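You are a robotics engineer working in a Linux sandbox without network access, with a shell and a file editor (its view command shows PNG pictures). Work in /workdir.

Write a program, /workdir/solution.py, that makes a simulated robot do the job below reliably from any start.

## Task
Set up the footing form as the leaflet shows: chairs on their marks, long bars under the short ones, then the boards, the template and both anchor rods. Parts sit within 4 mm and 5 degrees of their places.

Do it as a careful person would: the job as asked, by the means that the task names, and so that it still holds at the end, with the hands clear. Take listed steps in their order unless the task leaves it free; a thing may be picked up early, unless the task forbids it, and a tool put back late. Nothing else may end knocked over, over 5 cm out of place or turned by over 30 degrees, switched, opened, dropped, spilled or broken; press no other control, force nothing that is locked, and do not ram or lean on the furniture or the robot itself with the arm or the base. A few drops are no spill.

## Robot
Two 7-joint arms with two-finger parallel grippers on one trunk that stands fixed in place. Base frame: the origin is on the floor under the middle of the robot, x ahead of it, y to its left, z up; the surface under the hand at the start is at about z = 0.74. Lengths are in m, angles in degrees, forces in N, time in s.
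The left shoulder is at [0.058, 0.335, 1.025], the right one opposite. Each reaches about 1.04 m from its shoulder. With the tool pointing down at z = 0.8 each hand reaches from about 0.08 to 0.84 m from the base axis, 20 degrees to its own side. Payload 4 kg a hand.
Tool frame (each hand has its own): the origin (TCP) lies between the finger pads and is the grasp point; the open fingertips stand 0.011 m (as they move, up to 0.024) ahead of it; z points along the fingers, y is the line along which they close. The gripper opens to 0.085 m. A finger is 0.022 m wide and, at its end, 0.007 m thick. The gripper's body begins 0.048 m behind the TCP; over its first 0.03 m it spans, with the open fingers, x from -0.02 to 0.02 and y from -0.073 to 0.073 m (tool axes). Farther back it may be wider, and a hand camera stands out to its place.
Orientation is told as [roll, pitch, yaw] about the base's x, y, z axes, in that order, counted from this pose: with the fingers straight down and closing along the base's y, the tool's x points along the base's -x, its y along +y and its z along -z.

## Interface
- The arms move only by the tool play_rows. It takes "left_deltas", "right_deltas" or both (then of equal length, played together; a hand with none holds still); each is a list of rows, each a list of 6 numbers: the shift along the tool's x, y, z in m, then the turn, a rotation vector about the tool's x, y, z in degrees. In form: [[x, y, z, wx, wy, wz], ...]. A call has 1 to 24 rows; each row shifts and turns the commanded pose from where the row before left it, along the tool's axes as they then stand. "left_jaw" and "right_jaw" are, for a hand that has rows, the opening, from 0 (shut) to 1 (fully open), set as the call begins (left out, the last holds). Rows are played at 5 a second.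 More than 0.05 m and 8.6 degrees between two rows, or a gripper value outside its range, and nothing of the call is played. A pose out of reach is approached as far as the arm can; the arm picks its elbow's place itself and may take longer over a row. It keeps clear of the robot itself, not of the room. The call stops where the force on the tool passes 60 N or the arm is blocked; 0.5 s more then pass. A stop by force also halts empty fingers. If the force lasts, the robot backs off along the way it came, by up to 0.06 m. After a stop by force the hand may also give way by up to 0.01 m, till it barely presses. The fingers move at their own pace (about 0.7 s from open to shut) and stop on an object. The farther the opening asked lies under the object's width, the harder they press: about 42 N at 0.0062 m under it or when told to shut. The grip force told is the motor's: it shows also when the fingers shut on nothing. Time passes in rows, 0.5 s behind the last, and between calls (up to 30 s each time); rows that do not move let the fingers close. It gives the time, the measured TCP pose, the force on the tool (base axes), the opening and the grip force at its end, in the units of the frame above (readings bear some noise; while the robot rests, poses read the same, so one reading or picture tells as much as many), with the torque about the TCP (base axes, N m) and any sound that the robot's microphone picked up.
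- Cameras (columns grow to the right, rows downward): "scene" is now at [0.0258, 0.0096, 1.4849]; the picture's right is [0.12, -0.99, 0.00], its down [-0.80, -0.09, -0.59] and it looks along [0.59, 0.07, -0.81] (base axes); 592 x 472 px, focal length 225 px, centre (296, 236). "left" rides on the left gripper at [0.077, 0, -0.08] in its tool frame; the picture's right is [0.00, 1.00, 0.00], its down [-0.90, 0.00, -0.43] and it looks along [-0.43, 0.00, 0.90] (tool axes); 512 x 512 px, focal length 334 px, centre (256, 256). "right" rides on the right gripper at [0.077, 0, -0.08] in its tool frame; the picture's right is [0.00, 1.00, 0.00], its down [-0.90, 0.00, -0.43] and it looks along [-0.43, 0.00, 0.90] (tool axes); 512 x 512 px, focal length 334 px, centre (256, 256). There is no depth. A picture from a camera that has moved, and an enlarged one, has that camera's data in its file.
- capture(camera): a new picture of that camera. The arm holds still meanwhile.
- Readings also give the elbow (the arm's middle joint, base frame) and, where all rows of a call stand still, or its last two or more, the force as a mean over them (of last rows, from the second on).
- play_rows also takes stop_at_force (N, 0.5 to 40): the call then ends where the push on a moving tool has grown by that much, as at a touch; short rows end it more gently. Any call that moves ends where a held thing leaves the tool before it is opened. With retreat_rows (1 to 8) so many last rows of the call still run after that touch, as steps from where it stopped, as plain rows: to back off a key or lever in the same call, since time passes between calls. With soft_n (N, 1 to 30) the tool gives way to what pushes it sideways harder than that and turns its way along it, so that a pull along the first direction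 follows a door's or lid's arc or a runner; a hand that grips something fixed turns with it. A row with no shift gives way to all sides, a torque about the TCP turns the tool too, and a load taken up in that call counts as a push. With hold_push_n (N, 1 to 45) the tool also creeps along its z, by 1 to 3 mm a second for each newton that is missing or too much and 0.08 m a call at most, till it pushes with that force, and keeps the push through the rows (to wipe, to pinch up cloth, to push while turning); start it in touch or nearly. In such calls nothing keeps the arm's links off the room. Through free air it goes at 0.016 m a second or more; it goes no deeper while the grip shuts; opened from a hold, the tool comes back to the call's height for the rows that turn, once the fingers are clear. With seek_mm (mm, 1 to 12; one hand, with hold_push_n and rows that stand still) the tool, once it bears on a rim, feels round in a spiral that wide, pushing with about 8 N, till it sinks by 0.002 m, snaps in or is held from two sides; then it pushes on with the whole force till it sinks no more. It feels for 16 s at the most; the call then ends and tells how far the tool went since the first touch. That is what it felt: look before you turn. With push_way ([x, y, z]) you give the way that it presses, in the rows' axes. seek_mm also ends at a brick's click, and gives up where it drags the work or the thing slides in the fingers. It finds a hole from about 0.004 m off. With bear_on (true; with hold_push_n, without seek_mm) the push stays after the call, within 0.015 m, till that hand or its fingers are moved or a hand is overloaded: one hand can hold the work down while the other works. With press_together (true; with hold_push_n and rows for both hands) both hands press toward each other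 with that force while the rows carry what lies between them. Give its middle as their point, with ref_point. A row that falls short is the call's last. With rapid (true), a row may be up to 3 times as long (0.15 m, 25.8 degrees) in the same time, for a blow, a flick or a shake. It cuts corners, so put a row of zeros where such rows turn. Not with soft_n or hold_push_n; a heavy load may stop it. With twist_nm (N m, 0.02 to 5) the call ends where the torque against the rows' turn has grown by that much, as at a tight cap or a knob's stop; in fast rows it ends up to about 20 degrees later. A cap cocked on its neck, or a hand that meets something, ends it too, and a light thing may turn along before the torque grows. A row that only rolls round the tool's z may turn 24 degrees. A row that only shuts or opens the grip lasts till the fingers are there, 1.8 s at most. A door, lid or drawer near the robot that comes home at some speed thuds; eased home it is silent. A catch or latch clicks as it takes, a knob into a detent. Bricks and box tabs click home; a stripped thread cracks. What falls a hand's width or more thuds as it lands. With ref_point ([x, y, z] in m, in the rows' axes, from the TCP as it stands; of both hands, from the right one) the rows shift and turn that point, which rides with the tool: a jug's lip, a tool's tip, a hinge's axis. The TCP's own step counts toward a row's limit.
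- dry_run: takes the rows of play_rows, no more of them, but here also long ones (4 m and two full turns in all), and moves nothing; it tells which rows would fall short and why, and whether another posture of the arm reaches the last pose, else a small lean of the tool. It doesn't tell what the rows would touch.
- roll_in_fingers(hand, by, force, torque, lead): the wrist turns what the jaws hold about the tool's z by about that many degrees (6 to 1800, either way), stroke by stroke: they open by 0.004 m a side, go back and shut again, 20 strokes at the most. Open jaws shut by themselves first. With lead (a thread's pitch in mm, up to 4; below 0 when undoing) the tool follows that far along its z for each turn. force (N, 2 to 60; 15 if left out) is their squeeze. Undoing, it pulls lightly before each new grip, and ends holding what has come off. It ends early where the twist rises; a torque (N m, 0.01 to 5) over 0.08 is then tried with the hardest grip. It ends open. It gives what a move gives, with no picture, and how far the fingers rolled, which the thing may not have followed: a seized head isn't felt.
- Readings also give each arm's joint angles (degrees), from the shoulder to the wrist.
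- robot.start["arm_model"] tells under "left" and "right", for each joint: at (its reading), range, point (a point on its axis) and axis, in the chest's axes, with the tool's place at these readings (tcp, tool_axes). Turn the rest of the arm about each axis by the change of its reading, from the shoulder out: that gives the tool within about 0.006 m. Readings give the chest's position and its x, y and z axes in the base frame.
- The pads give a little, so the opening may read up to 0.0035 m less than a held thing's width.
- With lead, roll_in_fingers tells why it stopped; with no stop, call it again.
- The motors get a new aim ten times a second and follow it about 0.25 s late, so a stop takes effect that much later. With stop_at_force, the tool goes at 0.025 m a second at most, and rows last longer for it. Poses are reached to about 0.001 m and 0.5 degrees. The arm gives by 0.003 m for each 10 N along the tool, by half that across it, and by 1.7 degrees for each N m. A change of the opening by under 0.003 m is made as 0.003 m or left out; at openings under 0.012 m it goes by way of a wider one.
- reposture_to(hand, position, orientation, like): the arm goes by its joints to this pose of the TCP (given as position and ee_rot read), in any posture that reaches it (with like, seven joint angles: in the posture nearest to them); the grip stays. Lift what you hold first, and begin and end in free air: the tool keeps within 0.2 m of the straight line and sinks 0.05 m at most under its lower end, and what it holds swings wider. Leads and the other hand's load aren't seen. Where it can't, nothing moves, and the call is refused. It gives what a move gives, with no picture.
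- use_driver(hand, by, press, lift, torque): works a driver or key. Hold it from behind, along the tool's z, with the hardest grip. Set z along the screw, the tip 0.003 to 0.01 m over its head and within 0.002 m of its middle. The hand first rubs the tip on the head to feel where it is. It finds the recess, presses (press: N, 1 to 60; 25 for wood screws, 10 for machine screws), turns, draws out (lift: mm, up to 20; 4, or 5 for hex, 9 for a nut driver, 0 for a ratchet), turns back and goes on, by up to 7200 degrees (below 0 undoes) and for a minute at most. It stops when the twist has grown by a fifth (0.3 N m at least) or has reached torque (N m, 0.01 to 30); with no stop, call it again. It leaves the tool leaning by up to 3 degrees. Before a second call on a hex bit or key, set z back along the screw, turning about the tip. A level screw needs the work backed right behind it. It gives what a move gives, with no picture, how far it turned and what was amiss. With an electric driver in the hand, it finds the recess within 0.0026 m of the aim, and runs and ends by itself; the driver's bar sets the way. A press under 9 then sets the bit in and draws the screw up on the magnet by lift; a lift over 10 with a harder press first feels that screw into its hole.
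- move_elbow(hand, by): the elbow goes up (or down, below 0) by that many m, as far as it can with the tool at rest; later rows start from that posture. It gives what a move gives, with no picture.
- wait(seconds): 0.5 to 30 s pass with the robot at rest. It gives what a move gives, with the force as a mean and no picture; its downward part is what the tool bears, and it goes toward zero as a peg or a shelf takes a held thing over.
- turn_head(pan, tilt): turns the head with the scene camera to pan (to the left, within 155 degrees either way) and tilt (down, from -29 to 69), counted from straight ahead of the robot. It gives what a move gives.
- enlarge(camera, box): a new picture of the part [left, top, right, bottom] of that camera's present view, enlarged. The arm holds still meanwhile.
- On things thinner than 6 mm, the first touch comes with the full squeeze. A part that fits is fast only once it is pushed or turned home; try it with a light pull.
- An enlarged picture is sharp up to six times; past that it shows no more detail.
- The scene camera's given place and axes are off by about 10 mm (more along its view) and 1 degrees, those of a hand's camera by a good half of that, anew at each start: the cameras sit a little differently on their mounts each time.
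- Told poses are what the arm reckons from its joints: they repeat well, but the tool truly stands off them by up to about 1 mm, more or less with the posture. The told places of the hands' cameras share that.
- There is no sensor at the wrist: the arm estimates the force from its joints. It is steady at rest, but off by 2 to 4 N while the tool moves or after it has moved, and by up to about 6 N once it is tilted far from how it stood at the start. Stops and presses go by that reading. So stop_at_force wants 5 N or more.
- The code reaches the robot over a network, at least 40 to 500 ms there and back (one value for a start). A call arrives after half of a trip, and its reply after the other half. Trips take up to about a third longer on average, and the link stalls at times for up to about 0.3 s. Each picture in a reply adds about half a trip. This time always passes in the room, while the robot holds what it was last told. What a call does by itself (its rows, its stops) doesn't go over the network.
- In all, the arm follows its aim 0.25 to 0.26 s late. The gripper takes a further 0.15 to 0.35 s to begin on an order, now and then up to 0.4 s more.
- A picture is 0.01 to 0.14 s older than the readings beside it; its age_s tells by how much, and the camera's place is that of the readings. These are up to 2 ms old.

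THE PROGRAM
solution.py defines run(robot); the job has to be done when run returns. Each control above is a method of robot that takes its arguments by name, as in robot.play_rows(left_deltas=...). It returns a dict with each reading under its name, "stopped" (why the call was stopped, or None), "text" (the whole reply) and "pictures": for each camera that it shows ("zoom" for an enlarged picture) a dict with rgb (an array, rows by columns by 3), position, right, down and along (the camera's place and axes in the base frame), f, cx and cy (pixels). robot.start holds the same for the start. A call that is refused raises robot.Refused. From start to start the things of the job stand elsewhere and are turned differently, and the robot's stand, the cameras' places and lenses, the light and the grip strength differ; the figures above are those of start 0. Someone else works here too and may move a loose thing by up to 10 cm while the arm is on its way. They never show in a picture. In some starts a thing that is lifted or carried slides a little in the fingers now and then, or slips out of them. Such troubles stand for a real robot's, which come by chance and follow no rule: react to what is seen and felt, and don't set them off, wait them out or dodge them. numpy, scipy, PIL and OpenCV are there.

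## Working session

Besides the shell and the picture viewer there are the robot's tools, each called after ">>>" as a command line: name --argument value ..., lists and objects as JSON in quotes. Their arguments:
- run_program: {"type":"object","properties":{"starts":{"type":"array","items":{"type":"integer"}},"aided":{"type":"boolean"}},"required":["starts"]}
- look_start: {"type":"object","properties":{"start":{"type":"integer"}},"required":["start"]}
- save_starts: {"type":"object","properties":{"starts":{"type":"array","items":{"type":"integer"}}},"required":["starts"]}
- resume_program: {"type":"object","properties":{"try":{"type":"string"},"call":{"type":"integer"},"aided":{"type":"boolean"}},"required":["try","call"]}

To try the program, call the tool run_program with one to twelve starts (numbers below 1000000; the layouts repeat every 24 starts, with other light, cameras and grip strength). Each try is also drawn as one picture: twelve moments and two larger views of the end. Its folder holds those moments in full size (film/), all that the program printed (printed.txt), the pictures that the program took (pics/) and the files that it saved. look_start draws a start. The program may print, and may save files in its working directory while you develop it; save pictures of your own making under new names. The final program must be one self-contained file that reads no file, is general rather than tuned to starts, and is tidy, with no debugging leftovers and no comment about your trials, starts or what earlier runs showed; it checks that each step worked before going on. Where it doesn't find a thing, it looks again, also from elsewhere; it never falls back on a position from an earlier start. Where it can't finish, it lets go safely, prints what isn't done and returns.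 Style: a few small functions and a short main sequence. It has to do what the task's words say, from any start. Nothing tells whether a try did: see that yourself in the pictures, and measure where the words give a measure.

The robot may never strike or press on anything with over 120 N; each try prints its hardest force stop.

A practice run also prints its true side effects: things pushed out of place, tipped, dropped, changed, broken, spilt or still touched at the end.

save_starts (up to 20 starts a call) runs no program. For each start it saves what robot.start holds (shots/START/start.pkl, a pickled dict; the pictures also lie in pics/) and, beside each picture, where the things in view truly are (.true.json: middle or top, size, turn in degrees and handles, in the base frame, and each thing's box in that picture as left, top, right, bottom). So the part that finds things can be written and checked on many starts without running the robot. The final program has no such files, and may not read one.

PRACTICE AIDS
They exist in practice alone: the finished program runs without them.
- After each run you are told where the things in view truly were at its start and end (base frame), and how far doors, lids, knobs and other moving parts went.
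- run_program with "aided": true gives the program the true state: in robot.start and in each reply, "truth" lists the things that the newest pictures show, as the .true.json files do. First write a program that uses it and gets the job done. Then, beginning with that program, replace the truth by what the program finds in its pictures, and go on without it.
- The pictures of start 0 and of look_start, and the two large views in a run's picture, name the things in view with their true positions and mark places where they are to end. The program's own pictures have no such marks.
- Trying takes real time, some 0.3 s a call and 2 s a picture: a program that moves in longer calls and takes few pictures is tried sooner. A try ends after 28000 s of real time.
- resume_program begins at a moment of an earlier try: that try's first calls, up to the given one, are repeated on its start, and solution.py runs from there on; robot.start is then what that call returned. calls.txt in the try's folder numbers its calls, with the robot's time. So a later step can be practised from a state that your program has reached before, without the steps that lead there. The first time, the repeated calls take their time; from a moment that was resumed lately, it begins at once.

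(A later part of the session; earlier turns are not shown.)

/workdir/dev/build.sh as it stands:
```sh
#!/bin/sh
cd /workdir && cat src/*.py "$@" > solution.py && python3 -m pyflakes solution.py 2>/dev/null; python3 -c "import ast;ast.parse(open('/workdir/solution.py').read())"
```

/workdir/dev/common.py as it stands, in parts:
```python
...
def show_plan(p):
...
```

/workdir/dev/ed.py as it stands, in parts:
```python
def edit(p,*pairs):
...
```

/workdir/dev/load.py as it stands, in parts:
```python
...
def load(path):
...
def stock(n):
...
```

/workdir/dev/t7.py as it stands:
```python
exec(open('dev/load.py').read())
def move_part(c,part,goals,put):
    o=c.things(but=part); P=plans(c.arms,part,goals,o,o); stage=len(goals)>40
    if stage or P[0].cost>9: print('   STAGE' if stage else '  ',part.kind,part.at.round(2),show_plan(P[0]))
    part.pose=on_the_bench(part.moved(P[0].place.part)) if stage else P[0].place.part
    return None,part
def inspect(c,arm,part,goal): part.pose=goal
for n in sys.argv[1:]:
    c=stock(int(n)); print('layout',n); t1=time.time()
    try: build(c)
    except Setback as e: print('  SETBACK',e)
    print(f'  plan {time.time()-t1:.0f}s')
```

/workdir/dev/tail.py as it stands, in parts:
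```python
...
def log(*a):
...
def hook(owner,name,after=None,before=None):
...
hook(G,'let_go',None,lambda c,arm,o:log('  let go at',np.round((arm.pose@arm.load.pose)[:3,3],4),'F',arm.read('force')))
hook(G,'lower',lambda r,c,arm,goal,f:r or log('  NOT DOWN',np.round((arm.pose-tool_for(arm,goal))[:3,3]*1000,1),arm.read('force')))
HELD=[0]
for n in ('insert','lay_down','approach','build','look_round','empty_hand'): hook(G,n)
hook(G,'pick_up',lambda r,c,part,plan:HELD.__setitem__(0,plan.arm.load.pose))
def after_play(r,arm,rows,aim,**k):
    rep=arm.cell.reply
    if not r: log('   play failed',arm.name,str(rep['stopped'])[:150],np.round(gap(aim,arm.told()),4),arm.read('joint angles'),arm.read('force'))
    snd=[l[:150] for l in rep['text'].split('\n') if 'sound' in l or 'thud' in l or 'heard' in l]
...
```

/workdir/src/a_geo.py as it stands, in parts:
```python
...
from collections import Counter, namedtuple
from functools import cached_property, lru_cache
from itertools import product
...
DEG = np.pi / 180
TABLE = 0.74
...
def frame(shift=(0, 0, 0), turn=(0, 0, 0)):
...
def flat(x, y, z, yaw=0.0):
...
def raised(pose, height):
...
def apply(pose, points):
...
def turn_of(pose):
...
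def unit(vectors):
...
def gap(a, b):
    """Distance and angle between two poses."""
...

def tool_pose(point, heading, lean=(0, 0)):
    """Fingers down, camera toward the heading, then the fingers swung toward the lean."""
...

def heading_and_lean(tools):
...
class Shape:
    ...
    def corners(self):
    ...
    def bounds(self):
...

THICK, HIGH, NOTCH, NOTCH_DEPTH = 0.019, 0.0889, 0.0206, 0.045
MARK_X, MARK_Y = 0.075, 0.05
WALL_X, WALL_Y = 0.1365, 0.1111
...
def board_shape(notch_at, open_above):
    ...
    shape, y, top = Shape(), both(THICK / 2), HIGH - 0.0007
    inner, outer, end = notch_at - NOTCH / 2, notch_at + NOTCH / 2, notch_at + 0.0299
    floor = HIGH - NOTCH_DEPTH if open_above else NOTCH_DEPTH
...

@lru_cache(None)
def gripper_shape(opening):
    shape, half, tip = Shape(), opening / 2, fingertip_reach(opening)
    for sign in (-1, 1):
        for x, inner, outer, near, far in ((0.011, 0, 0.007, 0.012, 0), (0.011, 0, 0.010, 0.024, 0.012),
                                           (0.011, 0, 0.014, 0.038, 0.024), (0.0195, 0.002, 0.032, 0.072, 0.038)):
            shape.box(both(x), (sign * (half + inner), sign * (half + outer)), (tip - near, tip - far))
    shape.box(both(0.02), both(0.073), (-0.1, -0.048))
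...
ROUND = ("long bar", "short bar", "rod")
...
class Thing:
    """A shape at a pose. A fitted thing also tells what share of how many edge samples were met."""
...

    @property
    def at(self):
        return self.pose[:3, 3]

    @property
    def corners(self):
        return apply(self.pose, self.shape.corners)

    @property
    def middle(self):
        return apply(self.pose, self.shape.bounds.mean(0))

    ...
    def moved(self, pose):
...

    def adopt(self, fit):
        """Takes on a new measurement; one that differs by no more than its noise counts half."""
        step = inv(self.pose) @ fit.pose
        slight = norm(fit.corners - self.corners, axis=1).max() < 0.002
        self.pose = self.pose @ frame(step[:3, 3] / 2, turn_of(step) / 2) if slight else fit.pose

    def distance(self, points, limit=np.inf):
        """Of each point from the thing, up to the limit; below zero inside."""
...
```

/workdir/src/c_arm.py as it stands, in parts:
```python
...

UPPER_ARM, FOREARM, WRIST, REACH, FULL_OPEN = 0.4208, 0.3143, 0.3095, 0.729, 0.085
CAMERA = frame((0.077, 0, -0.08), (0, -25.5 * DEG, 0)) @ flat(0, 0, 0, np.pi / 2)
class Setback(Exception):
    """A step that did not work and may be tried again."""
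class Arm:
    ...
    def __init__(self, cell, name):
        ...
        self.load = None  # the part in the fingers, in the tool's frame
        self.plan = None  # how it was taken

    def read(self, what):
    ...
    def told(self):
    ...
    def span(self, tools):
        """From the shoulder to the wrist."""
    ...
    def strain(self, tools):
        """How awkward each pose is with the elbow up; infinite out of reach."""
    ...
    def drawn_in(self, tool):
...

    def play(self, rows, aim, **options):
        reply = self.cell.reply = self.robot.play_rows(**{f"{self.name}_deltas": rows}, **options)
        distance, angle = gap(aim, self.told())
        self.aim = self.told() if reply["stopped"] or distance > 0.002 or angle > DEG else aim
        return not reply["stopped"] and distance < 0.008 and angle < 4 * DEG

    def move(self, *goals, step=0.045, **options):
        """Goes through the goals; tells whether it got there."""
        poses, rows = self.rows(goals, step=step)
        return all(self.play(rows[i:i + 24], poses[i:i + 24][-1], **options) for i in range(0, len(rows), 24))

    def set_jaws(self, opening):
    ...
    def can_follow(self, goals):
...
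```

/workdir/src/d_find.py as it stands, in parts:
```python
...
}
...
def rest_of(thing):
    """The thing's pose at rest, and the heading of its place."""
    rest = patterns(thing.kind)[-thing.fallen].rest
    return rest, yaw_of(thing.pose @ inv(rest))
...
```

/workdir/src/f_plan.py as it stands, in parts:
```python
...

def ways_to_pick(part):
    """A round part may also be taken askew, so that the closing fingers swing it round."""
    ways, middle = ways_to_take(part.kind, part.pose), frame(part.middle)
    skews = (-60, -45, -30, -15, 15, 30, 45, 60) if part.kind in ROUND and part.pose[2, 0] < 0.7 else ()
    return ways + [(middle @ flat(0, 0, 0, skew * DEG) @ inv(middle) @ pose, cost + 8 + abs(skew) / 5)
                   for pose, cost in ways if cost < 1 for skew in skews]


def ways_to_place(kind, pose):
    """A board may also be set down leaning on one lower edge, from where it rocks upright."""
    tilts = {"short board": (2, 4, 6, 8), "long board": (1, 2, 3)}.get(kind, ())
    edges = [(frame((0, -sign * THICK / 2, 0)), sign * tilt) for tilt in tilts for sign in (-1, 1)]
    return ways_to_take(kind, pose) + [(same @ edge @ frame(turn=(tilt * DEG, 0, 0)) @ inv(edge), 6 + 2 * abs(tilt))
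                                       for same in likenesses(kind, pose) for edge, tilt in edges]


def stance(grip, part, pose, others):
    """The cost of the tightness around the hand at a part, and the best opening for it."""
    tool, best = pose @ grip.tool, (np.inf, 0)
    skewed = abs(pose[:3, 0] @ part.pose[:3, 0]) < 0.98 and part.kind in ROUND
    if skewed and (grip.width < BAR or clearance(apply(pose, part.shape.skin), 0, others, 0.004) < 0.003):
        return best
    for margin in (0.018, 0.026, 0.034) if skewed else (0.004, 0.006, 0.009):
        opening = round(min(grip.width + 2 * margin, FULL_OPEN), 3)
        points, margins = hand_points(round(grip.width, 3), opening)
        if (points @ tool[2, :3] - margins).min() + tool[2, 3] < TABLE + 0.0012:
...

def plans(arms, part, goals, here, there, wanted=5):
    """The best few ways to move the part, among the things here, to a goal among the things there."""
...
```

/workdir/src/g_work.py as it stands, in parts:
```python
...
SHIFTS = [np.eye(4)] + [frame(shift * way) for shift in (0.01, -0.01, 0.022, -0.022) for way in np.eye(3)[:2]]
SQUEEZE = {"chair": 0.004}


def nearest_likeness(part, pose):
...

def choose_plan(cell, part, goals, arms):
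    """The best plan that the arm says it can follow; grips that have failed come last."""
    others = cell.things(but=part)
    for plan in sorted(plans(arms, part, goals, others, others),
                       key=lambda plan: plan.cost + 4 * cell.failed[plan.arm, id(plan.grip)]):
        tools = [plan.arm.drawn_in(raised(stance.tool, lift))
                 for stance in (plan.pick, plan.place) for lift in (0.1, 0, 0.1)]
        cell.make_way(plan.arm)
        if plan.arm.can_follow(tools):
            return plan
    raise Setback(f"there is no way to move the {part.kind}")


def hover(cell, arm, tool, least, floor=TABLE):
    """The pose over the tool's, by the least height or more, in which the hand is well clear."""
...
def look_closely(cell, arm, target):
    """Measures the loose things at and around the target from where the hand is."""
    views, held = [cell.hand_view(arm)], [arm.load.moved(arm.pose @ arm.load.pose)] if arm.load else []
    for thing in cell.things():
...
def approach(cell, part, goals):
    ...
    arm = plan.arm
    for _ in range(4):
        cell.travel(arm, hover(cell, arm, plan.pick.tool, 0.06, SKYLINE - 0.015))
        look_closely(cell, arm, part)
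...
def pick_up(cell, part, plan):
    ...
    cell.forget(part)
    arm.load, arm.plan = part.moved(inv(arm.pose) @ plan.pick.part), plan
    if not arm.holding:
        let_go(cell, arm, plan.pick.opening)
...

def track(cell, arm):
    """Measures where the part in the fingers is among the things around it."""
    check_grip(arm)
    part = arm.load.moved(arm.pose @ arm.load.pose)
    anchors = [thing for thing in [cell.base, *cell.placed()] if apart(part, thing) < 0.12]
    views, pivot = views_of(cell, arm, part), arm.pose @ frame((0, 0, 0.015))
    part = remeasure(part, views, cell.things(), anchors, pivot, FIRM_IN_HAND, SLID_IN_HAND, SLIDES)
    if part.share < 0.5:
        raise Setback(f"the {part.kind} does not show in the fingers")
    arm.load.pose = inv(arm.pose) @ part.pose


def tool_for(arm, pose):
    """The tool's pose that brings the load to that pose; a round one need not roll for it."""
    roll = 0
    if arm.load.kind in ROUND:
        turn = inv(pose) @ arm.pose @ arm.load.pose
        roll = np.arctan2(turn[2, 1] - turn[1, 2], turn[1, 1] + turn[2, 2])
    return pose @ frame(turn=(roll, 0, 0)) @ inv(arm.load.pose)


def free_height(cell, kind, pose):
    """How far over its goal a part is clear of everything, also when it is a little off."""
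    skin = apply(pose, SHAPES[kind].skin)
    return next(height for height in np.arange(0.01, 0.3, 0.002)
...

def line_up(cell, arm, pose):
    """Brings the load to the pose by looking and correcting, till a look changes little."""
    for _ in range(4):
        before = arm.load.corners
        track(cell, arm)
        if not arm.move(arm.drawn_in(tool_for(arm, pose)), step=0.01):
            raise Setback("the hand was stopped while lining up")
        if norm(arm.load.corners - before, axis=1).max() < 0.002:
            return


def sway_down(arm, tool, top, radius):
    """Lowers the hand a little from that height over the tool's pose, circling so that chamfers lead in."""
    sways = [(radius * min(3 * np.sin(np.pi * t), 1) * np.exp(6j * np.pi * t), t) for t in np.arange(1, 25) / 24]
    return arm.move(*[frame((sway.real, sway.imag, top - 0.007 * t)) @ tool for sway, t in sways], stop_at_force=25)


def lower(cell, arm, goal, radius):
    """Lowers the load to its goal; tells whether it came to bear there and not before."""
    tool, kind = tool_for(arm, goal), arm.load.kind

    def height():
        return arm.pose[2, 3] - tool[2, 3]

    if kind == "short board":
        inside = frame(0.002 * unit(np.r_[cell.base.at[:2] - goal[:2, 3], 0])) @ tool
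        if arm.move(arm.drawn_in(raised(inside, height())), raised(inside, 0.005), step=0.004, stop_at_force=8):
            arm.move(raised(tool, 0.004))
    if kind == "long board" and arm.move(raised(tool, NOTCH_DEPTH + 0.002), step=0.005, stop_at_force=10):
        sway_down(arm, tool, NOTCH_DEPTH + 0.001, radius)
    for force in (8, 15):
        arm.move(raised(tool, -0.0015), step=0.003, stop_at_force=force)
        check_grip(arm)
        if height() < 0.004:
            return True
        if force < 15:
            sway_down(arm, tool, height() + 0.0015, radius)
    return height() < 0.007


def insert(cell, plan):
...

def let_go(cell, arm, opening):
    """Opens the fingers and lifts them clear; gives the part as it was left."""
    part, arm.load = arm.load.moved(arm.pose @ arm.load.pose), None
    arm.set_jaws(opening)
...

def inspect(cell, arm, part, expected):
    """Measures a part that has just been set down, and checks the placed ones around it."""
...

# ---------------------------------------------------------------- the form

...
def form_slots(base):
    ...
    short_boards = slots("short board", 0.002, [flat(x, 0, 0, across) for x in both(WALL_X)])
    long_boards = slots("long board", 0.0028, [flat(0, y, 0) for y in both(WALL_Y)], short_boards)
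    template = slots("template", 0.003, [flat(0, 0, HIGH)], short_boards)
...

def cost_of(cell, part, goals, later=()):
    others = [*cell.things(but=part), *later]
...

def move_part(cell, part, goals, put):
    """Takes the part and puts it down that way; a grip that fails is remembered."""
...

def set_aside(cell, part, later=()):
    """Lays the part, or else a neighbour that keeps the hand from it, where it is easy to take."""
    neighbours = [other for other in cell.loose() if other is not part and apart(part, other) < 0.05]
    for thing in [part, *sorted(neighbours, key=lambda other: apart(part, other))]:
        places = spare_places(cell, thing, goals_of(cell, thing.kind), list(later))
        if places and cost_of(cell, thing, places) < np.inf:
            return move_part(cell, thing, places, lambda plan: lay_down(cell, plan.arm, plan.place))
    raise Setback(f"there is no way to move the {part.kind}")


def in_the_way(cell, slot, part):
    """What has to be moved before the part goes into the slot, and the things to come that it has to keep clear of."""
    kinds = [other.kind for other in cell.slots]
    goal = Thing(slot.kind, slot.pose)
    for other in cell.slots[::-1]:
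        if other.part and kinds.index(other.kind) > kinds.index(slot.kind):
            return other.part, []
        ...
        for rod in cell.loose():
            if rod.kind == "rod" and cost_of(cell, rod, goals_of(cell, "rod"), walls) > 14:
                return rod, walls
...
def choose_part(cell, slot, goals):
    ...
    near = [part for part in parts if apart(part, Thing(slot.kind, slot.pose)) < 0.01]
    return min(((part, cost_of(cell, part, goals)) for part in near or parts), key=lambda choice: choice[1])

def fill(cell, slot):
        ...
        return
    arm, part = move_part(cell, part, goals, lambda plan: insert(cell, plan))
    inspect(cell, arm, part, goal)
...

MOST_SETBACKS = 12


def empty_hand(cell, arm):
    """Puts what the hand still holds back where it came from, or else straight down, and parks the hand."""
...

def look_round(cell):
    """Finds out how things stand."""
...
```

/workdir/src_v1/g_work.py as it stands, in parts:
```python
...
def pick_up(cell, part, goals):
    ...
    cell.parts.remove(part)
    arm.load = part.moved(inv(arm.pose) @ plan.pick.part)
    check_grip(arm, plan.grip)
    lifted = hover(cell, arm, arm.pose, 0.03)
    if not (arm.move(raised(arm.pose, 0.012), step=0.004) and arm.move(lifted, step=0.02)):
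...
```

```bash
cd /workdir && ls runs/ | tail -20; cat dev/exp_aim.py; cut -c1-420 runs/017*/log.txt | head -70
```

```text
013_start57
013_start58
013_start59
013_start60
014_start61
014_start63
014_start64
014_start65
014_start66
014_start67
014_start68
014_start69
014_start70
014_start71
015_start75
015_start82
015_start86
015_start94
016_start94
017_start94

def build(cell):
    arm=cell.arms[0]; R=cell.robot
    def show(tag,goal):
        log(tag,'stopped:',cell.reply['stopped'],'| err',np.round((arm.told()-goal)[:3,3]*1000,1),'J',arm.read('joint angles'),'F',arm.read('force'))
        log('   TEXT',[l for l in cell.reply['text'].split('\n') if not l.startswith(('left_','right_','chest','truth','head','time'))][:6])
    def raw(rows,**k): cell.reply=R.play_rows(right_deltas=rows,**k)
    cell.travel(arm,tool_pose((0.5,-0.6,0.80),-0.3)); arm.set_jaws(0.02)
    g=arm.aim; show('free',g)
    z=g[2,3]-0.024-TABLE
    n=int((z+0.008)/0.004); raw([[0,0,(z+0.008)/n,0,0,0]]*n); g=g@frame((0,0,z+0.008)); show('pressed 8mm',g)
    raw([[0,0,-0.01,0,0,0]]*3); g=g@frame((0,0,-0.03)); show('back',g)
    raw([[0.001,0,0.004,0,0,0]]*10,stop_at_force=8); show('stop',g); t=arm.told()
    raw([[0,0,-0.01,0,0,0]]*3); show('back from told',t@frame((0,0,-0.03)))
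    arm.aim=arm.told(); arm.reposture(tool_pose((0.7,-0.6,0.95),-0.3)); g=arm.aim
    raw([[0.02,0,0,0,0,0]]*8); g=g@frame((0.16,0,0)); show('out of reach',g); t=arm.told(); log(norm(arm.span(t)))
    raw([[-0.02,0,0,0,0,0]]*8); show('back: vs commanded',g@frame((-0.16,0,0))); show('back: vs told',t@frame((-0.16,0,0)))
    arm.reposture(tool_pose((0.7,-0.6,0.95),-0.3)); g=arm.aim
    for i in range(8):
        d=[0.02]*2 if i==0 else [0.003]
        while i==0 and norm(arm.span(g@frame((sum(d)+0.003,0,0))))<0.722: d+=[0.003] if norm(arm.span(g@frame((sum(d)+0.03,0,0))))>0.722 else [0.02]
        raw([[x,0,0,0,0,0] for x in d]); g=g@frame((sum(d),0,0)); show(f'L {norm(arm.span(g)):.4f}',g)
    arm.aim=arm.told()
    arm.reposture(tool_pose((0.55,-0.6,0.95),-0.3)); g=arm.aim
    for k in range(3):
      for d in ((0,0,0.004),(0,0,-0.004),(0.002,0,0),(0,0.002,0)):
        raw([[*d,0,0,0]]*3); g=g@frame(3*np.array(d)); e=(arm.told()-g)[:3,3]*1000
        raw([[0]*6]*3); e2=(arm.told()-g)[:3,3]*1000
        raw([[0]*6]*5); log('step',d,e.round(1),e2.round(1),((arm.told()-g)[:3,3]*1000).round(1),np.round(turn_of(inv(g)@arm.told())/DEG,2))
    raise KeyError('done')
RESUME='/workdir/runs/015_start94/s477.pkl'
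[716s c483] free stopped: None | err [ 1.2 -1.   0.1] J [-10.   47.9  36.6  91.  -33.5  52.5  41.3] F [-0.6 -1.   0.6]
[716s c483]    TEXT ["right joints allow a turn about the tool's z of: [240.0, -210.0]"]
[719s c484] pressed 8mm stopped: None | err [ 1.  -1.2  8.2] J [-11.7  51.1  33.9  92.1 -35.6  48.   43. ] F [-3.3  2.2 14.9]
[719s c484]    TEXT ["right joints allow a turn about the tool's z of: [240.0, -210.0]"]
[721s c485] back stopped: None | err [ 1.1 -0.4  0.3] J [-10.8  48.9  35.1  91.7 -33.8  50.4  41.5] F [-0.3 -2.1  0.2]
[721s c485]    TEXT ["right joints allow a turn about the tool's z of: [240.0, -210.0]"]
[723s c486] stop stopped: stopped in row 8 (right hand): the force on the tool changed by as much as was asked; the commanded pose now lies on the row's line, as far along as the tool got | err [  7.   -2.7 -21.9] J [-11.3  51.7  34.3  90.8 -35.5  48.9  42.3] F [ 0.3 -1.7  1.1]
[723s c486]    TEXT ["right joints allow a turn about the tool's z of: [240.0, -210.0]", "stopped in row 8 (right hand): the force on the tool changed by as much as was asked; the commanded pose now lies on the row's line, as far along as the tool got"]
[724s c487] back from told stopped: None | err [-0.6  0.1  0.4] J [-10.5  48.8  35.7  90.1 -33.3  52.1  40.7] F [2.6 0.  0.1]
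[724s c487]    TEXT ["right joints allow a turn about the tool's z of: [240.0, -210.0]"]
[730s c489] out of reach stopped: None | err [-150.3   46.7   -0.4] J [-22.3  70.1  32.3   2.1 -31.8 108.    6.2] F [-0.7 -2.   1.3]
[730s c489]    TEXT ['right hand out of reach, approached as far as the arm can: row 1 (row 1: joint 4 at its end (1 is at the shoulder); short by 0.017 m and 0.0 degrees)', "right joints allow a turn about the tool's z of: [180.0, -160.0]"]
[730s c489] 0.7344313788725009
[732s c490] back: vs commanded stopped: None | err [-150.6   47.5   -1.2] J [ -1.2  39.4  43.4  76.6 -27.1  74.   27.9] F [ 1.3 -1.   0.9]
[732s c490]    TEXT ["right joints allow a turn about the tool's z of: [230.0, -210.0]"]
[732s c490] back: vs told stopped: None | err [-0.3  0.8 -0.2] J [ -1.2  39.4  43.4  76.6 -27.1  74.   27.9] F [ 1.3 -1.   0.9]
[732s c490]    TEXT ["right joints allow a turn about the tool's z of: [230.0, -210.0]"]
[737s c492] L 0.7701 stopped: None | err [-35.6  10.2  -1.2] J [-22.3  70.   31.1   2.3 -30.7 107.8   6.3] F [ 0.2 -0.6  2. ]
[737s c492]    TEXT ['right hand out of reach, approached as far as the arm can: row 1 (row 1: joint 4 at its end (1 is at the shoulder); short by 0.017 m and 0.0 degrees)', "right joints allow a turn about the tool's z of: [180.0, -160.0]"]
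[738s c493] L 0.7730 stopped: None | err [-36.9  11.5  -1.7] J [-22.4  70.4  31.1   1.4 -30.8 108.    6. ] F [-0.8 -0.8  0.4]
[738s c493]    TEXT ["right joints allow a turn about the tool's z of: [180.0, -170.0]"]
[739s c494] L 0.7758 stopped: None | err [-39.6  12.4  -1.6] J [-22.4  70.4  31.1   1.4 -30.8 108.    6. ] F [-0.7 -0.8  0.3]
[739s c494]    TEXT ['right hand out of reach, approached as far as the arm can: row 1 (row 1: joint 4 at its end (1 is at the shoulder); short by 0.004 m and 0.0 degrees)', "right joints allow a turn about the tool's z of: [180.0, -160.0]"]
[740s c495] L 0.7787 stopped: None | err [-41.4  12.2  -1.8] J [-22.2  70.1  31.9   2.2 -31.4 107.3   6.3] F [-0.2 -0.4  2.2]
[740s c495]    TEXT ["right joints allow a turn about the tool's z of: [180.0, -170.0]"]
[741s c496] L 0.7815 stopped: None | err [-44.1  13.1  -2. ] J [-22.2  70.1  31.9   2.2 -31.4 107.3   6.3] F [-0.2 -0.4  2. ]
[741s c496]    TEXT ['right hand out of reach, approached as far as the arm can: row 1 (row 1: joint 4 at its end (1 is at the shoulder); short by 0.004 m and 0.0 degrees)', "right joints allow a turn about the tool's z of: [180.0, -160.0]"]
[742s c497] L 0.7844 stopped: None | err [-45.3  14.5  -1.9] J [-22.1  69.9  31.8   2.8 -31.4 106.7   6.4] F [ 0.1 -2.   2.4]
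[742s c497]    TEXT ["right joints allow a turn about the tool's z of: [180.0, -170.0]"]
[743s c498] L 0.7872 stopped: None | err [-48.2  15.1  -2.1] J [-22.1  69.9  31.8   2.8 -31.4 106.7   6.4] F [ 0.2 -2.1  2.5]
[743s c498]    TEXT ['right hand out of reach, approached as far as the arm can: row 1 (row 1: joint 4 at its end (1 is at the shoulder); short by 0.004 m and 0.0 degrees)', "right joints allow a turn about the tool's z of: [180.0, -160.0]"]
[744s c499] L 0.7901 stopped: None | err [-49.7  14.9  -2.7] J [-22.3  70.3  31.7   1.9 -31.5 106.8   6.1] F [ 1.5 -1.2  1.1]
[744s c499]    TEXT ["right joints allow a turn about the tool's z of: [180.0, -170.0]"]
[752s c503] step (0, 0, 0.004) [ 0.  -0.4 -0.3] [ 0.1 -0.4  0. ] [ 0.1 -0.4 -0.1] [ 0.  -0.1  0.1]
[756s c506] step (0, 0, -0.004) [ 0.1 -0.5 -0.1] [ 0.1 -0.5 -0.5] [ 0.1 -0.5 -0.4] [ 0.1 -0.1  0.1]
[760s c509] step (0.002, 0, 0) [-0.1  0.1 -0.5] [-0.1 -0.  -0.1] [-0.2 -0.  -0.2] [ 0.  -0.1  0.1]
[764s c512] step (0, 0.002, 0) [ 0.2 -0.5  0. ] [ 0.  -0.6  0.1] [ 0.  -0.5  0.1] [ 0.  -0.1  0.1]
[769s c515] step (0, 0, 0.004) [ 0.1 -0.4 -0.5] [ 0.  -0.5 -0.2] [ 0.  -0.5 -0.2] [ 0.  -0.1  0.1]
[773s c518] step (0, 0, -0.004) [-0.1 -0.4 -0.4] [ 0.  -0.4 -0.5] [ 0.  -0.4 -0.5] [ 0.1 -0.1  0.1]
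[777s c521] step (0.002, 0, 0) [-0.4 -0.  -0.8] [-0.5 -0.1 -0.7] [-0.5 -0.1 -0.7] [ 0.  -0.1  0.1]
[781s c524] step (0, 0.002, 0) [ 0.3 -0.7 -0.5] [ 0.2 -0.7 -0.5] [ 0.1 -0.7 -0.5] [ 0.  -0.1  0.1]
[785s c527] step (0, 0, 0.004) [-0.5 -0.1 -0.6] [-0.2 -0.2 -0.1] [-0.2 -0.2 -0.1] [ 0.  -0.1  0.1]
[789s c530] step (0, 0, -0.004) [-0.4  0.1 -0.6] [-0.2  0.  -0.6] [-0.2  0.  -0.5] [ 0.  -0.1  0.1]
[794s c533] step (0.002, 0, 0) [-0.1 -0.  -0.2] [-0.1 -0.   0.1] [-0.1 -0.   0. ] [ 0.  -0.1  0.1]
[798s c536] step (0, 0.002, 0) [ 0.2 -0.7 -0.5] [ 0.3 -0.4 -0.2] [ 0.3 -0.4 -0.3] [ 0.  -0.1  0.1]
[798s c536] Traceback (most recent call last):
  File "solution.py", line 2007, in run
    try: _run(robot)
         ~~~~^^^^^^^
  File "solution.py", line 1878, in run
    build(cell)
    ~~~~~^^^^^^
  File "solution.py", line 2041, in build
    raise KeyError('done')
KeyError: 'done'

[798s c536] filled 10 setbacks 1 real 55s cpu 1s
```

```bash
cd /workdir && cat > /tmp/e1.py <<'EOF'
exec(open('dev/ed.py').read())
edit('src/a_geo.py',
('''def tool_pose(point''','''def part_way(a, b, share):
    step = inv(a) @ b
    return a @ frame(share * step[:3, 3], share * turn_of(step))


def tool_pose(point'''),
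(('        step = inv(self.pose) @ fit.pose\n','    def distance'),'''        self.pose = part_way(self.pose, fit.pose, 0.5) if self.stray(fit) < 0.002 else fit.pose

'''),
('''    def adopt(self, fit):''','''    def stray(self, other):
        """How far the corners of the same thing in another pose are from these, at most."""
        return norm(other.corners - self.corners, axis=1).max()

    def adopt(self, fit):'''),
('THICK, HIGH, NOTCH, NOTCH_DEPTH = 0.019, 0.0889, 0.0206, 0.045','THICK, HIGH, NOTCH, NOTCH_DEPTH, TAB = 0.019, 0.0889, 0.0206, 0.045, 0.0196'),
('notch_at + 0.0299','notch_at + NOTCH / 2 + TAB'),
)
edit('src/c_arm.py',
('0.3095, 0.729,','0.3095, 0.732,'),
('''        self.plan = None  # how it was taken
''','''        self.grasp = None  # the same, as it was taken or where it last slid to
        self.plan = None  # how it was taken
'''),
(('    def play(self','    def move(self'),'''    def play(self, rows, aim, **options):
        """Tells whether the rows led to the aim. Rows add up on the commanded pose, so that is kept track of."""
        reply = self.cell.reply = self.robot.play_rows(**{f"{self.name}_deltas": rows}, **options)
        distance, angle = gap(aim, self.told())
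        if reply["stopped"] or "out of reach" in reply["text"]:
            self.aim = self.told()
        else:
            self.aim = aim if options else part_way(aim, self.told(), 0.3 if distance < 0.003 else 1)
        return not reply["stopped"] and distance < 0.008 and angle < 4 * DEG

'''),
('''    @property
    def wound(self):''','''    @property
    def carried(self):
        return self.load.moved(self.pose @ self.load.pose)

    @property
    def wound(self):'''),
)
edit('src/d_find.py',('patterns(thing.kind)[-thing.fallen].rest','patterns(thing.kind)[-1 if thing.fallen else 0].rest'))
edit('src/f_plan.py',
('''@lru_cache(None)
def grips(kind):
    """The ways to hold a part, as tool poses in its frame."""
    pitches = (-15, 0, 15, 25, 35, 45, 55, 65)
    if kind == "chair":
        ways = [pinch(0, 0.05, 0.03, pitch, 0.027) for pitch in (-65, -55, -45, -30, *pitches)]
''','''def tab_grip(kind, end, depth, pitch):
    """A board that lies flat is too wide for the jaws, so one finger goes into a notch."""
    notch_at, z = (WALL_Y, HIGH - NOTCH_DEPTH / 2) if kind == "short board" else (WALL_X, NOTCH_DEPTH / 2)
    lying = frame((end * (notch_at + (NOTCH + TAB) / 2), 0, 0), np.full(3, -120 * DEG / 3 ** 0.5))
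    grip = pinch(z, THICK / 2, depth, pitch, TAB, (0.016 - depth) / 0.002, np.pi * (pitch > 0))
    return grip._replace(tool=lying @ grip.tool)


@lru_cache(None)
def grips(kind, fallen):
    """The ways to hold a part, as tool poses in its frame."""
    pitches = (-15, 0, 15, 25, 35, 45, 55, 65)
    if kind == "chair":
        ways = [pinch(0, 0.05, 0.03, pitch, 0.027) for pitch in (-65, -55, -45, -30, *pitches)]
    elif fallen and kind in FALLEN:
        ways = [tab_grip(kind, end, depth, sign * pitch)
                for end, depth, sign, pitch in product((-1, 1), (0.016, 0.012), (-1, 1), (30, 38, 45, 52, 60))]
'''),
(('def ways_to_pick','def stance'),'''def ways_to_pick(part):
    """A slim part that lies may also be taken askew, so that the closing fingers swing it round."""
    ways, middle = ways_to_take(part.kind, part.pose), frame(part.middle)
    lying = part.pose[2, 0] < 0.7 if part.kind in ROUND else part.kind == "chair" and part.fallen
    skews = (-60, -45, -30, -15, 15, 30, 45, 60) if lying else ()
    return ways + [(middle @ flat(0, 0, 0, skew * DEG) @ inv(middle) @ pose, cost + 8 + abs(skew) / 5)
                   for pose, cost in ways if cost < 1 for skew in skews]


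def leanings(kind, pose):
    """The pose, then ever more leaning ones with their costs: a short board on its edge, a long one in the notches."""
    most, cost = {"short board": (9, 2), "long board": (4, 4)}.get(kind, (0, 0))
    ways = [(pose, 0)]
    for tilt, sign in product(np.arange(0.5, most + 0.1, 0.5), (-1, 1)):
        pivot = frame((0, -sign * THICK / 2, 0) if kind == "short board" else (0, 0, NOTCH_DEPTH))
        ways.append((pose @ pivot @ frame(turn=(sign * tilt * DEG, 0, 0)) @ inv(pivot), 4 + cost * tilt))
    return ways


def ways_to_place(kind, pose):
    """A board at the end of the arm's reach may be set down leaning, from where it rocks upright."""
    return [(leaning, cost + more) for same, cost in ways_to_take(kind, pose) for leaning, more in leanings(kind, same)]


'''),
('''    skewed = abs(pose[:3, 0] @ part.pose[:3, 0]) < 0.98 and part.kind in ROUND
''','''    axis = 0 if part.kind in ROUND else 2
    skewed = abs(pose[:3, axis] @ part.pose[:3, axis]) < 0.98
'''),
(('def plans(',None),'''def plans(cell, arms, part, goals, others, wanted):
    """The best few ways to move the part to a goal among the other things; grips that have failed cost more."""
    picks, options, found = ways_to_pick(part), [], []
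    for arm, grip in product(arms, grips(part.kind, part.fallen)):
        own = grip.cost + 3 * cell.failed[arm, id(grip)]
        costs = strains(arm, grip, picks), strains(arm, grip, goals)
        options.append((own + costs[0].min() + costs[1].min(), own, arm, grip, costs))
    for least, own, arm, grip, costs in sorted(options, key=lambda option: option[0]):
        if least > 60 or len(found) >= wanted and least > found[wanted - 1].cost:
            break
        pick = best_stance(grip, picks, costs[0], others, lambda pose: part)
        place = best_stance(grip, goals, costs[1], others, part.moved) if pick.cost < np.inf else pick
        if place.cost < np.inf:
            found.append(Plan(own + pick.cost + place.cost, arm, grip, pick, place))
            found.sort(key=lambda plan: plan.cost)
    return found[:wanted]


def cost_of(cell, part, goals, others):
    return min((plan.cost for plan in plans(cell, cell.arms, part, goals, others, 1)), default=np.inf)


def spare_places(cell, part, rest, goals, others):
    """Poses of the part at rest on free bench, each with the cost of taking it from there to the goals."""
    holds = [(grip.cost + strains(arm, grip, goals).min(), arm, same @ grip.tool)
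             for arm, grip in product(cell.arms, grips(part.kind, part.moved(rest).fallen))
             for same in likenesses(part.kind, rest) if (same @ grip.tool)[2, 2] < -0.5]
    holds = sorted(holds, key=lambda hold: hold[0])[:32]
    spots, places = list(product(np.arange(0.46, 0.82, 0.04), np.arange(-0.62, 0.7, 0.04))), []
    for yaw in np.arange(0, 360 // len(likenesses(part.kind, rest)) if rest[2, 2] > 0.7 else 360, 22.5) * DEG:
        level = np.array([flat(x, y, TABLE, yaw) for x, y in spots])
        points = np.array([apply(pose @ rest, part.shape.core) for pose in level])
        room = np.min([thing.distance(points.reshape(-1, 3), 0.06).reshape(len(spots), -1).min(1)
                       for thing in others], 0)
        costs = np.min([arm.strain(level @ tool) + cost for cost, arm, tool in holds], 0)
        costs += (0.06 - room) / 0.005 + norm(level[:, :3, 3] - part.at, axis=1) / 0.3
        costs[(room < 0.02) | ~cell.on_bench(points).all(1)] = np.inf
        for i in np.argsort(costs)[:4]:
            onward = cost_of(cell, part.moved(level[i] @ rest), goals, others) if costs[i] < np.inf else np.inf
            if onward < np.inf:
                cost = onward + (0.06 - room[i]) / 0.01
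                places += [(pose, cost + more) for pose, more in ways_to_take(part.kind, level[i] @ rest)]
                break
    return places
'''),
)
edit('src/g_work.py',
('''SQUEEZE = {"chair": 0.004}
''','''SQUEEZE = {"chair": 0.004}
PECKS = ((0, 0), (0, 0), (0.002, 0), (-0.002, 0), (0, 0.002), (0, -0.002))
'''),
(('def choose_plan','def hover'),'''def choose_plan(cell, part, goals, arms):
    """The best plan that the arm says it can follow."""
    for plan in plans(cell, arms, part, goals, cell.things(but=part), 5):
        tools = [plan.arm.drawn_in(raised(stance.tool, lift))
                 for stance in (plan.pick, plan.place) for lift in (0.1, 0, 0.1)]
        cell.make_way(plan.arm)
        if plan.arm.can_follow(tools):
            return plan
        cell.failed[plan.arm, id(plan.grip)] += 1
    raise Setback(f"there is no way to move the {part.kind}")


'''),
('[arm.load.moved(arm.pose @ arm.load.pose)] if arm.load else []','[arm.carried] if arm.load else []'),
('''    for _ in range(4):
        cell.travel(arm, hover(cell, arm, plan.pick.tool''','''    for _ in range(2):
        cell.travel(arm, hover(cell, arm, plan.pick.tool'''),
('''    arm.load, arm.plan = part.moved(inv(arm.pose) @ plan.pick.part), plan
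''','''    arm.load = part.moved(inv(arm.pose) @ plan.pick.part)
    arm.grasp, arm.plan = arm.load.pose, plan
'''),
(('def track(','def free_height'),'''def track(cell, arm):
    """Measures where the part in the fingers is among the things around it."""
    check_grip(arm)
    part = arm.load.moved(arm.pose @ arm.grasp)
    anchors = [thing for thing in [cell.base, *cell.placed()] if apart(part, thing) < 0.12]
    views, pivot = views_of(cell, arm, part), arm.pose @ frame((0, 0, 0.015))
    fit = remeasure(part, views, cell.things(), anchors, pivot, FIRM_IN_HAND, SLID_IN_HAND, SLIDES)
    if fit.share < 0.5:
        raise Setback(f"the {part.kind} does not show in the fingers")
    arm.load.pose = inv(arm.pose) @ fit.pose
    if part.stray(fit) > 0.003:
        arm.grasp = arm.load.pose


def tool_for(arm, pose):
    """The tool's pose that brings the load to that pose. A round load need not roll; a board leans if it has to."""
    if arm.load.kind in ROUND:
        turn = inv(pose) @ arm.carried.pose
        pose = pose @ frame(turn=(np.arctan2(turn[2, 1] - turn[1, 2], turn[1, 1] + turn[2, 2]), 0, 0))
    tools = np.array([leaning for leaning, _ in leanings(arm.load.kind, pose)]) @ inv(arm.load.pose)
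    return arm.drawn_in(tools[np.maximum(norm(arm.span(tools), axis=1), REACH).argmin()])


'''),
(('def line_up','def let_go'),'''def line_up(cell, arm, pose):
    """Brings the load to the pose by looking and correcting, till a look changes little."""
    for _ in range(4):
        before = arm.carried
        track(cell, arm)
        change = before.stray(arm.carried)
        if not arm.move(tool_for(arm, pose), step=0.01):
            raise Setback("the hand was stopped while lining up")
        if change < 0.002:
            return


def height_over(arm, goal):
    """How far the higher end of the load is over the goal."""
    ends = np.outer(arm.load.shape.bounds[:, 0], (1, 0, 0))
    return (apply(arm.carried.pose, ends) - apply(goal, ends))[:, 2].max()


def sink(arm, goal, height, force=8):
    """Lowers the load to that height over the goal, or till it bears with that force; tells whether it got there."""
    now = height_over(arm, goal)
    heights = np.linspace(now, height, int(np.ceil(abs(now - height) / 0.012)) + 1)
    arrived = arm.move(*[tool_for(arm, raised(goal, h)) for h in heights], step=0.003, stop_at_force=force)
    check_grip(arm)
    return arrived


def lower(cell, arm, goal, entry):
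    """Lowers the load to its goal; tells whether it came to bear there and not before.

    Boards keep off the cleats on the way. A long one that catches turns in the fingers unfelt, so it is looked at.
    """
    kind, inward = arm.load.kind, unit(np.r_[cell.base.at[:2] - goal[:2, 3], 0])
    if kind == "long board":
        sink(arm, goal, NOTCH_DEPTH - 0.012)
        track(cell, arm)
        if height_over(arm, goal) > NOTCH_DEPTH - 0.006:
            return False
    if kind.endswith("board"):
        sink(arm, frame(inward * (0.002 if kind == "short board" else 0.001)) @ goal, 0.005)
    for force in (8, 15):
        if 0.003 < height_over(arm, goal) < entry - 0.004 or force < 15:
            sink(arm, goal, -0.0015, force)
    return height_over(arm, goal) < (0.009 if kind == "long board" else 0.005)


def insert(cell, plan, slot):
    """Carries the load to the slot and lets go of it once it sits; if it catches, tries a little beside."""
    arm, planned = plan.arm, Thing(slot.kind, plan.place.part)
    goal = nearest_likeness(planned, slot.goal())
    height = free_height(cell, slot.kind, goal)
    cell.travel(arm, hover(cell, arm, planned.pose @ inv(arm.load.pose), height + 0.01))
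    for peck in PECKS:
        beside = frame(apply(flat(0, 0, 0, heading_and_lean(arm.pose)[0]), (*peck, 0)))
        goal = beside @ nearest_likeness(planned, slot.goal())
        line_up(cell, arm, raised(goal, height))
        if lower(cell, arm, goal, height - 0.005):
            return let_go(cell, arm, plan.place.opening)
        level = tool_for(arm, raised(goal, arm.carried.at[2] - goal[2, 3]))
        arm.move(level, tool_for(arm, raised(goal, height)), step=0.005)
        check_form(cell, arm)
    raise Setback(f"the {slot.kind} does not go down")


def lay_down(cell, arm, place):
    """Carries the load to a free place and lets go of it once it bears."""
    tool, expected = place.part @ inv(arm.load.pose), arm.load.moved(place.part)
    cell.travel(arm, hover(cell, arm, tool, 0.03))
    look_closely(cell, arm, expected)
    arm.move(raised(tool, -0.0005), step=0.004, stop_at_force=7)
    part = let_go(cell, arm, place.opening)
    part.pose = expected.pose if place is arm.plan.pick else on_the_bench(expected).pose
    return part


'''),
('part, arm.load = arm.load.moved(arm.pose @ arm.load.pose), None','part, arm.load = arm.carried, None'),
(('def inspect(','# ---------------------------------------------------------------- the form'),'''def check_form(cell, arm, views=None):
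    """Measures the parts that have been placed."""
    held = [arm.carried] if arm.load else []
    views = views or views_of(cell, arm, arm.carried)
    for slot in cell.slots:
        if slot.part:
            others, pivot = cell.things(but=slot.part) + held, frame(slot.part.middle)
            fit = remeasure(slot.part, views, others, [cell.base], pivot, SEATED, UNSEATED, SHIFTS[:1])
            recheck(slot.part, fit, False)
            if not slot.holds(slot.part):
                raise Setback(f"the {slot.kind} seems to have been pushed from its place")


def inspect(cell, arm, part, expected):
    """Measures a part that has just been set down, and checks the form around it."""
    cell.go_look(arm, part.middle, 0.26)
    part.pose = expected
    views, others = views_of(cell, arm, part), cell.things(but=part)
    cell.check_base(views)
    recheck(part, remeasure(part, views, others, [cell.base], frame(part.middle), SEATED, UNSEATED, SHIFTS), True)
    check_form(cell, arm, views)


'''),
('slots("long board", 0.0028,','slots("long board", 0.0035,'),
(('def cost_of(','def move_part'),''),
(('def set_aside','def in_the_way'),'''def set_aside(cell, part, later=()):
    """Sets the part, or else a neighbour that keeps the hand from it, where it is easy to take.

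    One that has fallen over is stood up, or else laid where that can be done.
    """
    neighbours = [other for other in cell.loose() if other is not part and apart(part, other) < 0.05]
    for thing in [part, *sorted(neighbours, key=lambda other: apart(part, other))]:
        places, others = goals_of(cell, thing.kind), cell.things(but=thing)
        for pattern in patterns(thing.kind)[:1 + thing.fallen]:
            places = places and spare_places(cell, thing, pattern.rest, places, [*others, *later])
            if places and cost_of(cell, thing, places, others) < np.inf:
                return move_part(cell, thing, places, lambda plan: lay_down(cell, plan.arm, plan.place))
    raise Setback(f"there is no way to move the {part.kind}")


'''),
('cost_of(cell, rod, goals_of(cell, "rod"), walls) > 14','cost_of(cell, rod, goals_of(cell, "rod"), cell.things(but=rod) + walls) > 14'),
('''    return min(((part, cost_of(cell, part, goals)) for part in near or parts), key=lambda choice: choice[1])''',
'''    costs = {part: np.inf if part.fallen else cost_of(cell, part, goals, cell.things(but=part))
             for part in near or parts}
    return min(costs.items(), key=lambda choice: choice[1])'''),
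('lambda plan: insert(cell, plan))','lambda plan: insert(cell, plan, slot))'),
('MOST_SETBACKS = 12','MOST_SETBACKS = 20'),
(('def empty_hand','def look_round'),'''def put_away(cell, arm):
    """Sets the load down in a free place, or where it came from, or else straight down."""
    part, grip, others = arm.carried, arm.plan.grip, cell.things()
    places = spare_places(cell, part, PATTERNS[part.kind].rest, goals_of(cell, part.kind), others)
    spare = [best_stance(grip, places, strains(arm, grip, places), others, part.moved)] if places else []
    for place in [*spare, arm.plan.pick]:
        with suppress(Setback):
            if place.cost < np.inf and arm.squeezing:
                return lay_down(cell, arm, place)
    if arm.squeezing:
        arm.move(arm.drawn_in(raised(arm.pose, TABLE - arm.carried.corners[:, 2].min())), step=0.005, stop_at_force=7)
        let_go(cell, arm, arm.opening + 0.012)


def empty_hand(cell, arm):
    if arm.load and arm.squeezing:
        put_away(cell, arm)
    if arm.load:
        arm.load = None
        arm.set_jaws(arm.plan.pick.opening)
    cell.park(arm)
    arm.set_jaws(FULL_OPEN)


'''),
)
edit('src/c_arm.py',(('''    @property
    def holding(self):''','''    @property
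    def carried'''),'''    @property
    def squeezing(self):
        return self.read("opening") > self.asked + 0.0015

    @property
    def holding(self):
        """Whether the fingers have stopped at the width of the part."""
        width = self.plan.grip.width
        return (self.asked + width) / 2 < self.read("opening") < width + 0.003

'''))
edit('src/a_geo.py',('from functools import','from contextlib import suppress\nfrom functools import'))
EOF
python3 /tmp/e1.py && dev/build.sh && cat dev/t8.py dev/stock.py dev/surveys.txt; grep -n "open " runs/015_start94/log.txt | awk '{print $3,$4,$5,$(NF-1)}' | sort | uniq -c | awk '{print $2,$3,$4,$NF}' | awk '{k=$2; if ($2=="long"||$2=="short") k=$2" "$3; a[k]=a[k]" "$NF} END{for(k in a) print k,a[k]}'
```

```text
exec(open('dev/load.py').read())
c,vs,T=load(sys.argv[1]); kinds=sys.argv[2].split(',')
c.take_stock(vs); others=[t for t in c.things() if t.kind not in kinds]
print([k for k in PARTS if c.missing(k)],c.bench)
for k in kinds:
  for sup in (TABLE,TABLE+PLATE)[:1+('bar' in k)]:
    for p in PATTERNS[k].places(vs,others,c.bench,sup):
        gs=chair_guesses(p,vs,others) if k=='chair' else [p@r for r in PATTERNS[k].poses]
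        for g in gs:
            f=settle(Thing(k,g),vs,others); print(np.round(p[:3,3],3),err(f,T),round(cover(k,[f.pose],vs,others)[0],2),round(cover(k,[g],vs,others)[0],2),f.pose[2,2].round(2))
if len(sys.argv)>3:
    P=np.array([*eval(sys.argv[3]),0.75]); ims=[]
    f=min([settle(Thing(k,g),vs,others) for g in chair_guesses(flat(*P[:2],TABLE),vs,others)],key=lambda f:-f.share)
    for v in vs:
        p=v.project(P)
        if v.shows(p,10):
            im=overlay(v,[f],5); cu=cv2.resize(cue(v,PATTERNS[kinds[0]].material)*255,None,fx=5,fy=5); x,y=(p*5).astype(int); h=int(5*0.05*v.focal/norm(v.eye-P))
            sl=np.s_[max(y-h,0):y+h,max(x-h,0):x+h]; ims+=[im[sl],np.uint8(cu[sl])[...,None].repeat(3,2)]
    mont(ims[:12],'pics/t8.png',4,330)
# caches the stock of each survey
exec(open('dev/load.py').read())
import os
os.makedirs('stock',exist_ok=True)
for path in sys.argv[1:]:
    c,vs,T=load(path); t0=time.time(); c.take_stock(vs); print(path,f'{time.time()-t0:.0f}s',f'min share {min(t.share for t in c.parts):.2f}',np.round(c.bench,3))
    for t in c.parts:
        e=min([norm(t.middle[:2]-x['centre'][:2]) for x in T if NAMES.get(x['name'])==t.kind] or [0])
        if e>0.004 or t.share<0.7: print('  ?',err(t,T))
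    if len(c.parts)<15 or len(c.fixtures)<4: print('  MISSING',[k for k in PARTS if c.missing(k)],[f.kind for f in c.fixtures]); continue
    pk=lambda L:[(t.kind,t.pose) for t in L]
    pickle.dump((c.robot.start,pk(c.fixtures),pk(c.parts),c.bench),open(f"stock/{int(path.split('start')[1].split('/')[0])%24}.pkl",'wb'))
runs/012_start24
runs/012_start25
runs/013_start50
runs/013_start51
runs/013_start52
runs/013_start53
runs/011_start30
runs/013_start55
runs/013_start56
runs/013_start57
runs/013_start58
runs/013_start59
runs/013_start60
runs/014_start61
runs/009_start38
runs/014_start63
runs/014_start64
runs/014_start65
runs/014_start66
runs/014_start67
runs/014_start68
runs/014_start69
runs/014_start70
runs/014_start71
template  0.038
rod  0.0124 0.0124
long board  0.0188 0.0192
short board  0.0188
chair  0.0268 0.0268 0.0268
short bar  0.0124 0.0128
long bar  0.0124 0.0128
```

```bash
cd /workdir && cat > /tmp/e2.py <<'EOF'
exec(open('dev/ed.py').read())
edit('src/g_work.py',
('''    for force in (8, 15):
        if 0.003 < height_over(arm, goal) < entry - 0.004 or force < 15:
            sink(arm, goal, -0.0015, force)
''','''    sink(arm, goal, -0.0015)
    if 0.003 < height_over(arm, goal) < entry - 0.004:
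        sink(arm, goal, -0.0015, 15)
'''),
('''till it bears with that force; tells whether it got there."""''','''till it bears with that force."""'''),
('''    arrived = arm.move(*[tool_for(arm, raised(goal, h))''','''    arm.move(*[tool_for(arm, raised(goal, h))'''),
('''    check_grip(arm)
    return arrived
''','''    check_grip(arm)
'''),
('        check_form(cell, arm)\n','        check_seats(cell, slot.supports, views_of(cell, arm, arm.carried), [arm.carried], SHIFTS[:1])\n'),
(('def check_form(','def inspect('),'''def check_seats(cell, slots, views, held=(), jumps=()):
    """Measures the parts that have been placed in these slots."""
    for slot in [slot for slot in slots if slot.part]:
        others, pivot = [*cell.things(but=slot.part), *held], frame(slot.part.middle)
        recheck(slot.part, remeasure(slot.part, views, others, [cell.base], pivot, SEATED, UNSEATED, jumps), False)
        if not slot.holds(slot.part):
            raise Setback(f"the {slot.kind} seems to have been pushed from its place")


'''),
('    check_form(cell, arm, views)\n','    check_seats(cell, cell.slots, views)\n'),
)
edit('dev/tail.py',
("hook(G,'lower',lambda r,c,arm,goal,f:r or log('  NOT DOWN',np.round((arm.pose-tool_for(arm,goal))[:3,3]*1000,1),arm.read('force')))",
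 "hook(G,'lower',lambda r,c,arm,goal,f:r or log('  NOT DOWN',np.round((arm.pose-tool_for(arm,goal))[:3,3]*1000,1),arm.read('force')))\nhook(G,'sink',lambda r,arm,goal,h,f=8:log(f'   sink to {h*1000:.0f}: at {height_over(arm,goal)*1000:.1f} off',np.round((arm.carried.middle-arm.load.moved(goal).middle)[:2]*1000,1),f'ang {misfit(arm.carried,goal)[1]/DEG:.1f}',arm.read('force'),'stop'*bool(arm.cell.reply['stopped'])))"),
("    if not r: log('   play failed'","    if not r and not (k.get('stop_at_force') and 'as much as was asked' in str(rep['stopped']) and arm.load): log('   play failed'"),
("str(rep['stopped'])[:150]","str(rep['stopped'])[:90]"),
("for n in ('insert','lay_down'","hook(G,'put_away',None,lambda c,arm:log('PUT AWAY',arm.load.kind))\nfor n in ('insert','lay_down'"),
)
open('dev/t7.py','w').write('''exec(open('dev/load.py').read())
def move_part(c,part,goals,put):
    P=plans(c,c.arms,part,goals,c.things(but=part),5); stage=put.__qualname__.startswith('set_aside')
    if stage or P[0].cost>9: print('   STAGE' if stage else '  ',part.kind,part.at.round(2),show_plan(P[0]))
    if stage: part.pose=on_the_bench(part.moved(P[0].place.part)).pose
    else:
        arm=P[0].arm; goal=nearest_likeness(part.moved(P[0].place.part),put.__closure__[1].cell_contents.goal())
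        if 'board' in part.kind:
            arm.load=part.moved(inv(P[0].grip.tool)); t=[misfit(part.moved(tool_for(arm,raised(goal,h))@arm.load.pose),goal)[1]/DEG for h in (0,.018,.033,.05)]; arm.load=None
            if max(t)>.1: print('      tilts',part.kind,np.round(t,1))
        part.pose=goal
    return None,part
def inspect(c,arm,part,goal): part.pose=goal
if __name__=='__main__':
  for n in sys.argv[1:]:
    if n.isdigit(): c=stock(int(n))
    else: c,vs,T=load(n); c.take_stock(vs)
    print('layout',n); t1=time.time()
    try: build(c)
    except Setback as e: print('  SETBACK',e)
    print(f'  plan {time.time()-t1:.0f}s')
''')
EOF
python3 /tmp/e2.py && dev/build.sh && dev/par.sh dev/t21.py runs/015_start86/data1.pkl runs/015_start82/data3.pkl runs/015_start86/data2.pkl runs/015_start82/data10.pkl
```

```text
runs/015_start86/data1.pkl 6s missing []
   new chair [-0.9  1.  -0.6] dy3.0 s0.88/457 up [-0.99  0.02 -0.13]
runs/015_start86/data2.pkl 5s missing []
   new chair [ 0.3 -0.3 -0.4] dy0.3 s0.73/316 up [-0.99 -0.   -0.11]
runs/015_start82/data3.pkl 17s missing ['long board']
   new short board [ 0.1 -0.3 -0.2] dy-1.2 s0.91/1119 up [-0.02  1.   -0.07]
   new short board [-0.5 -0.3  0.4] dy-0.2 s0.72/830 up [-0. -0.  1.]
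runs/015_start82/data10.pkl 17s missing ['long board']
   new short board [ 0.2  0.1 -0.3] dy-0.6 s0.93/1035 up [-0.02  1.   -0.07]
```

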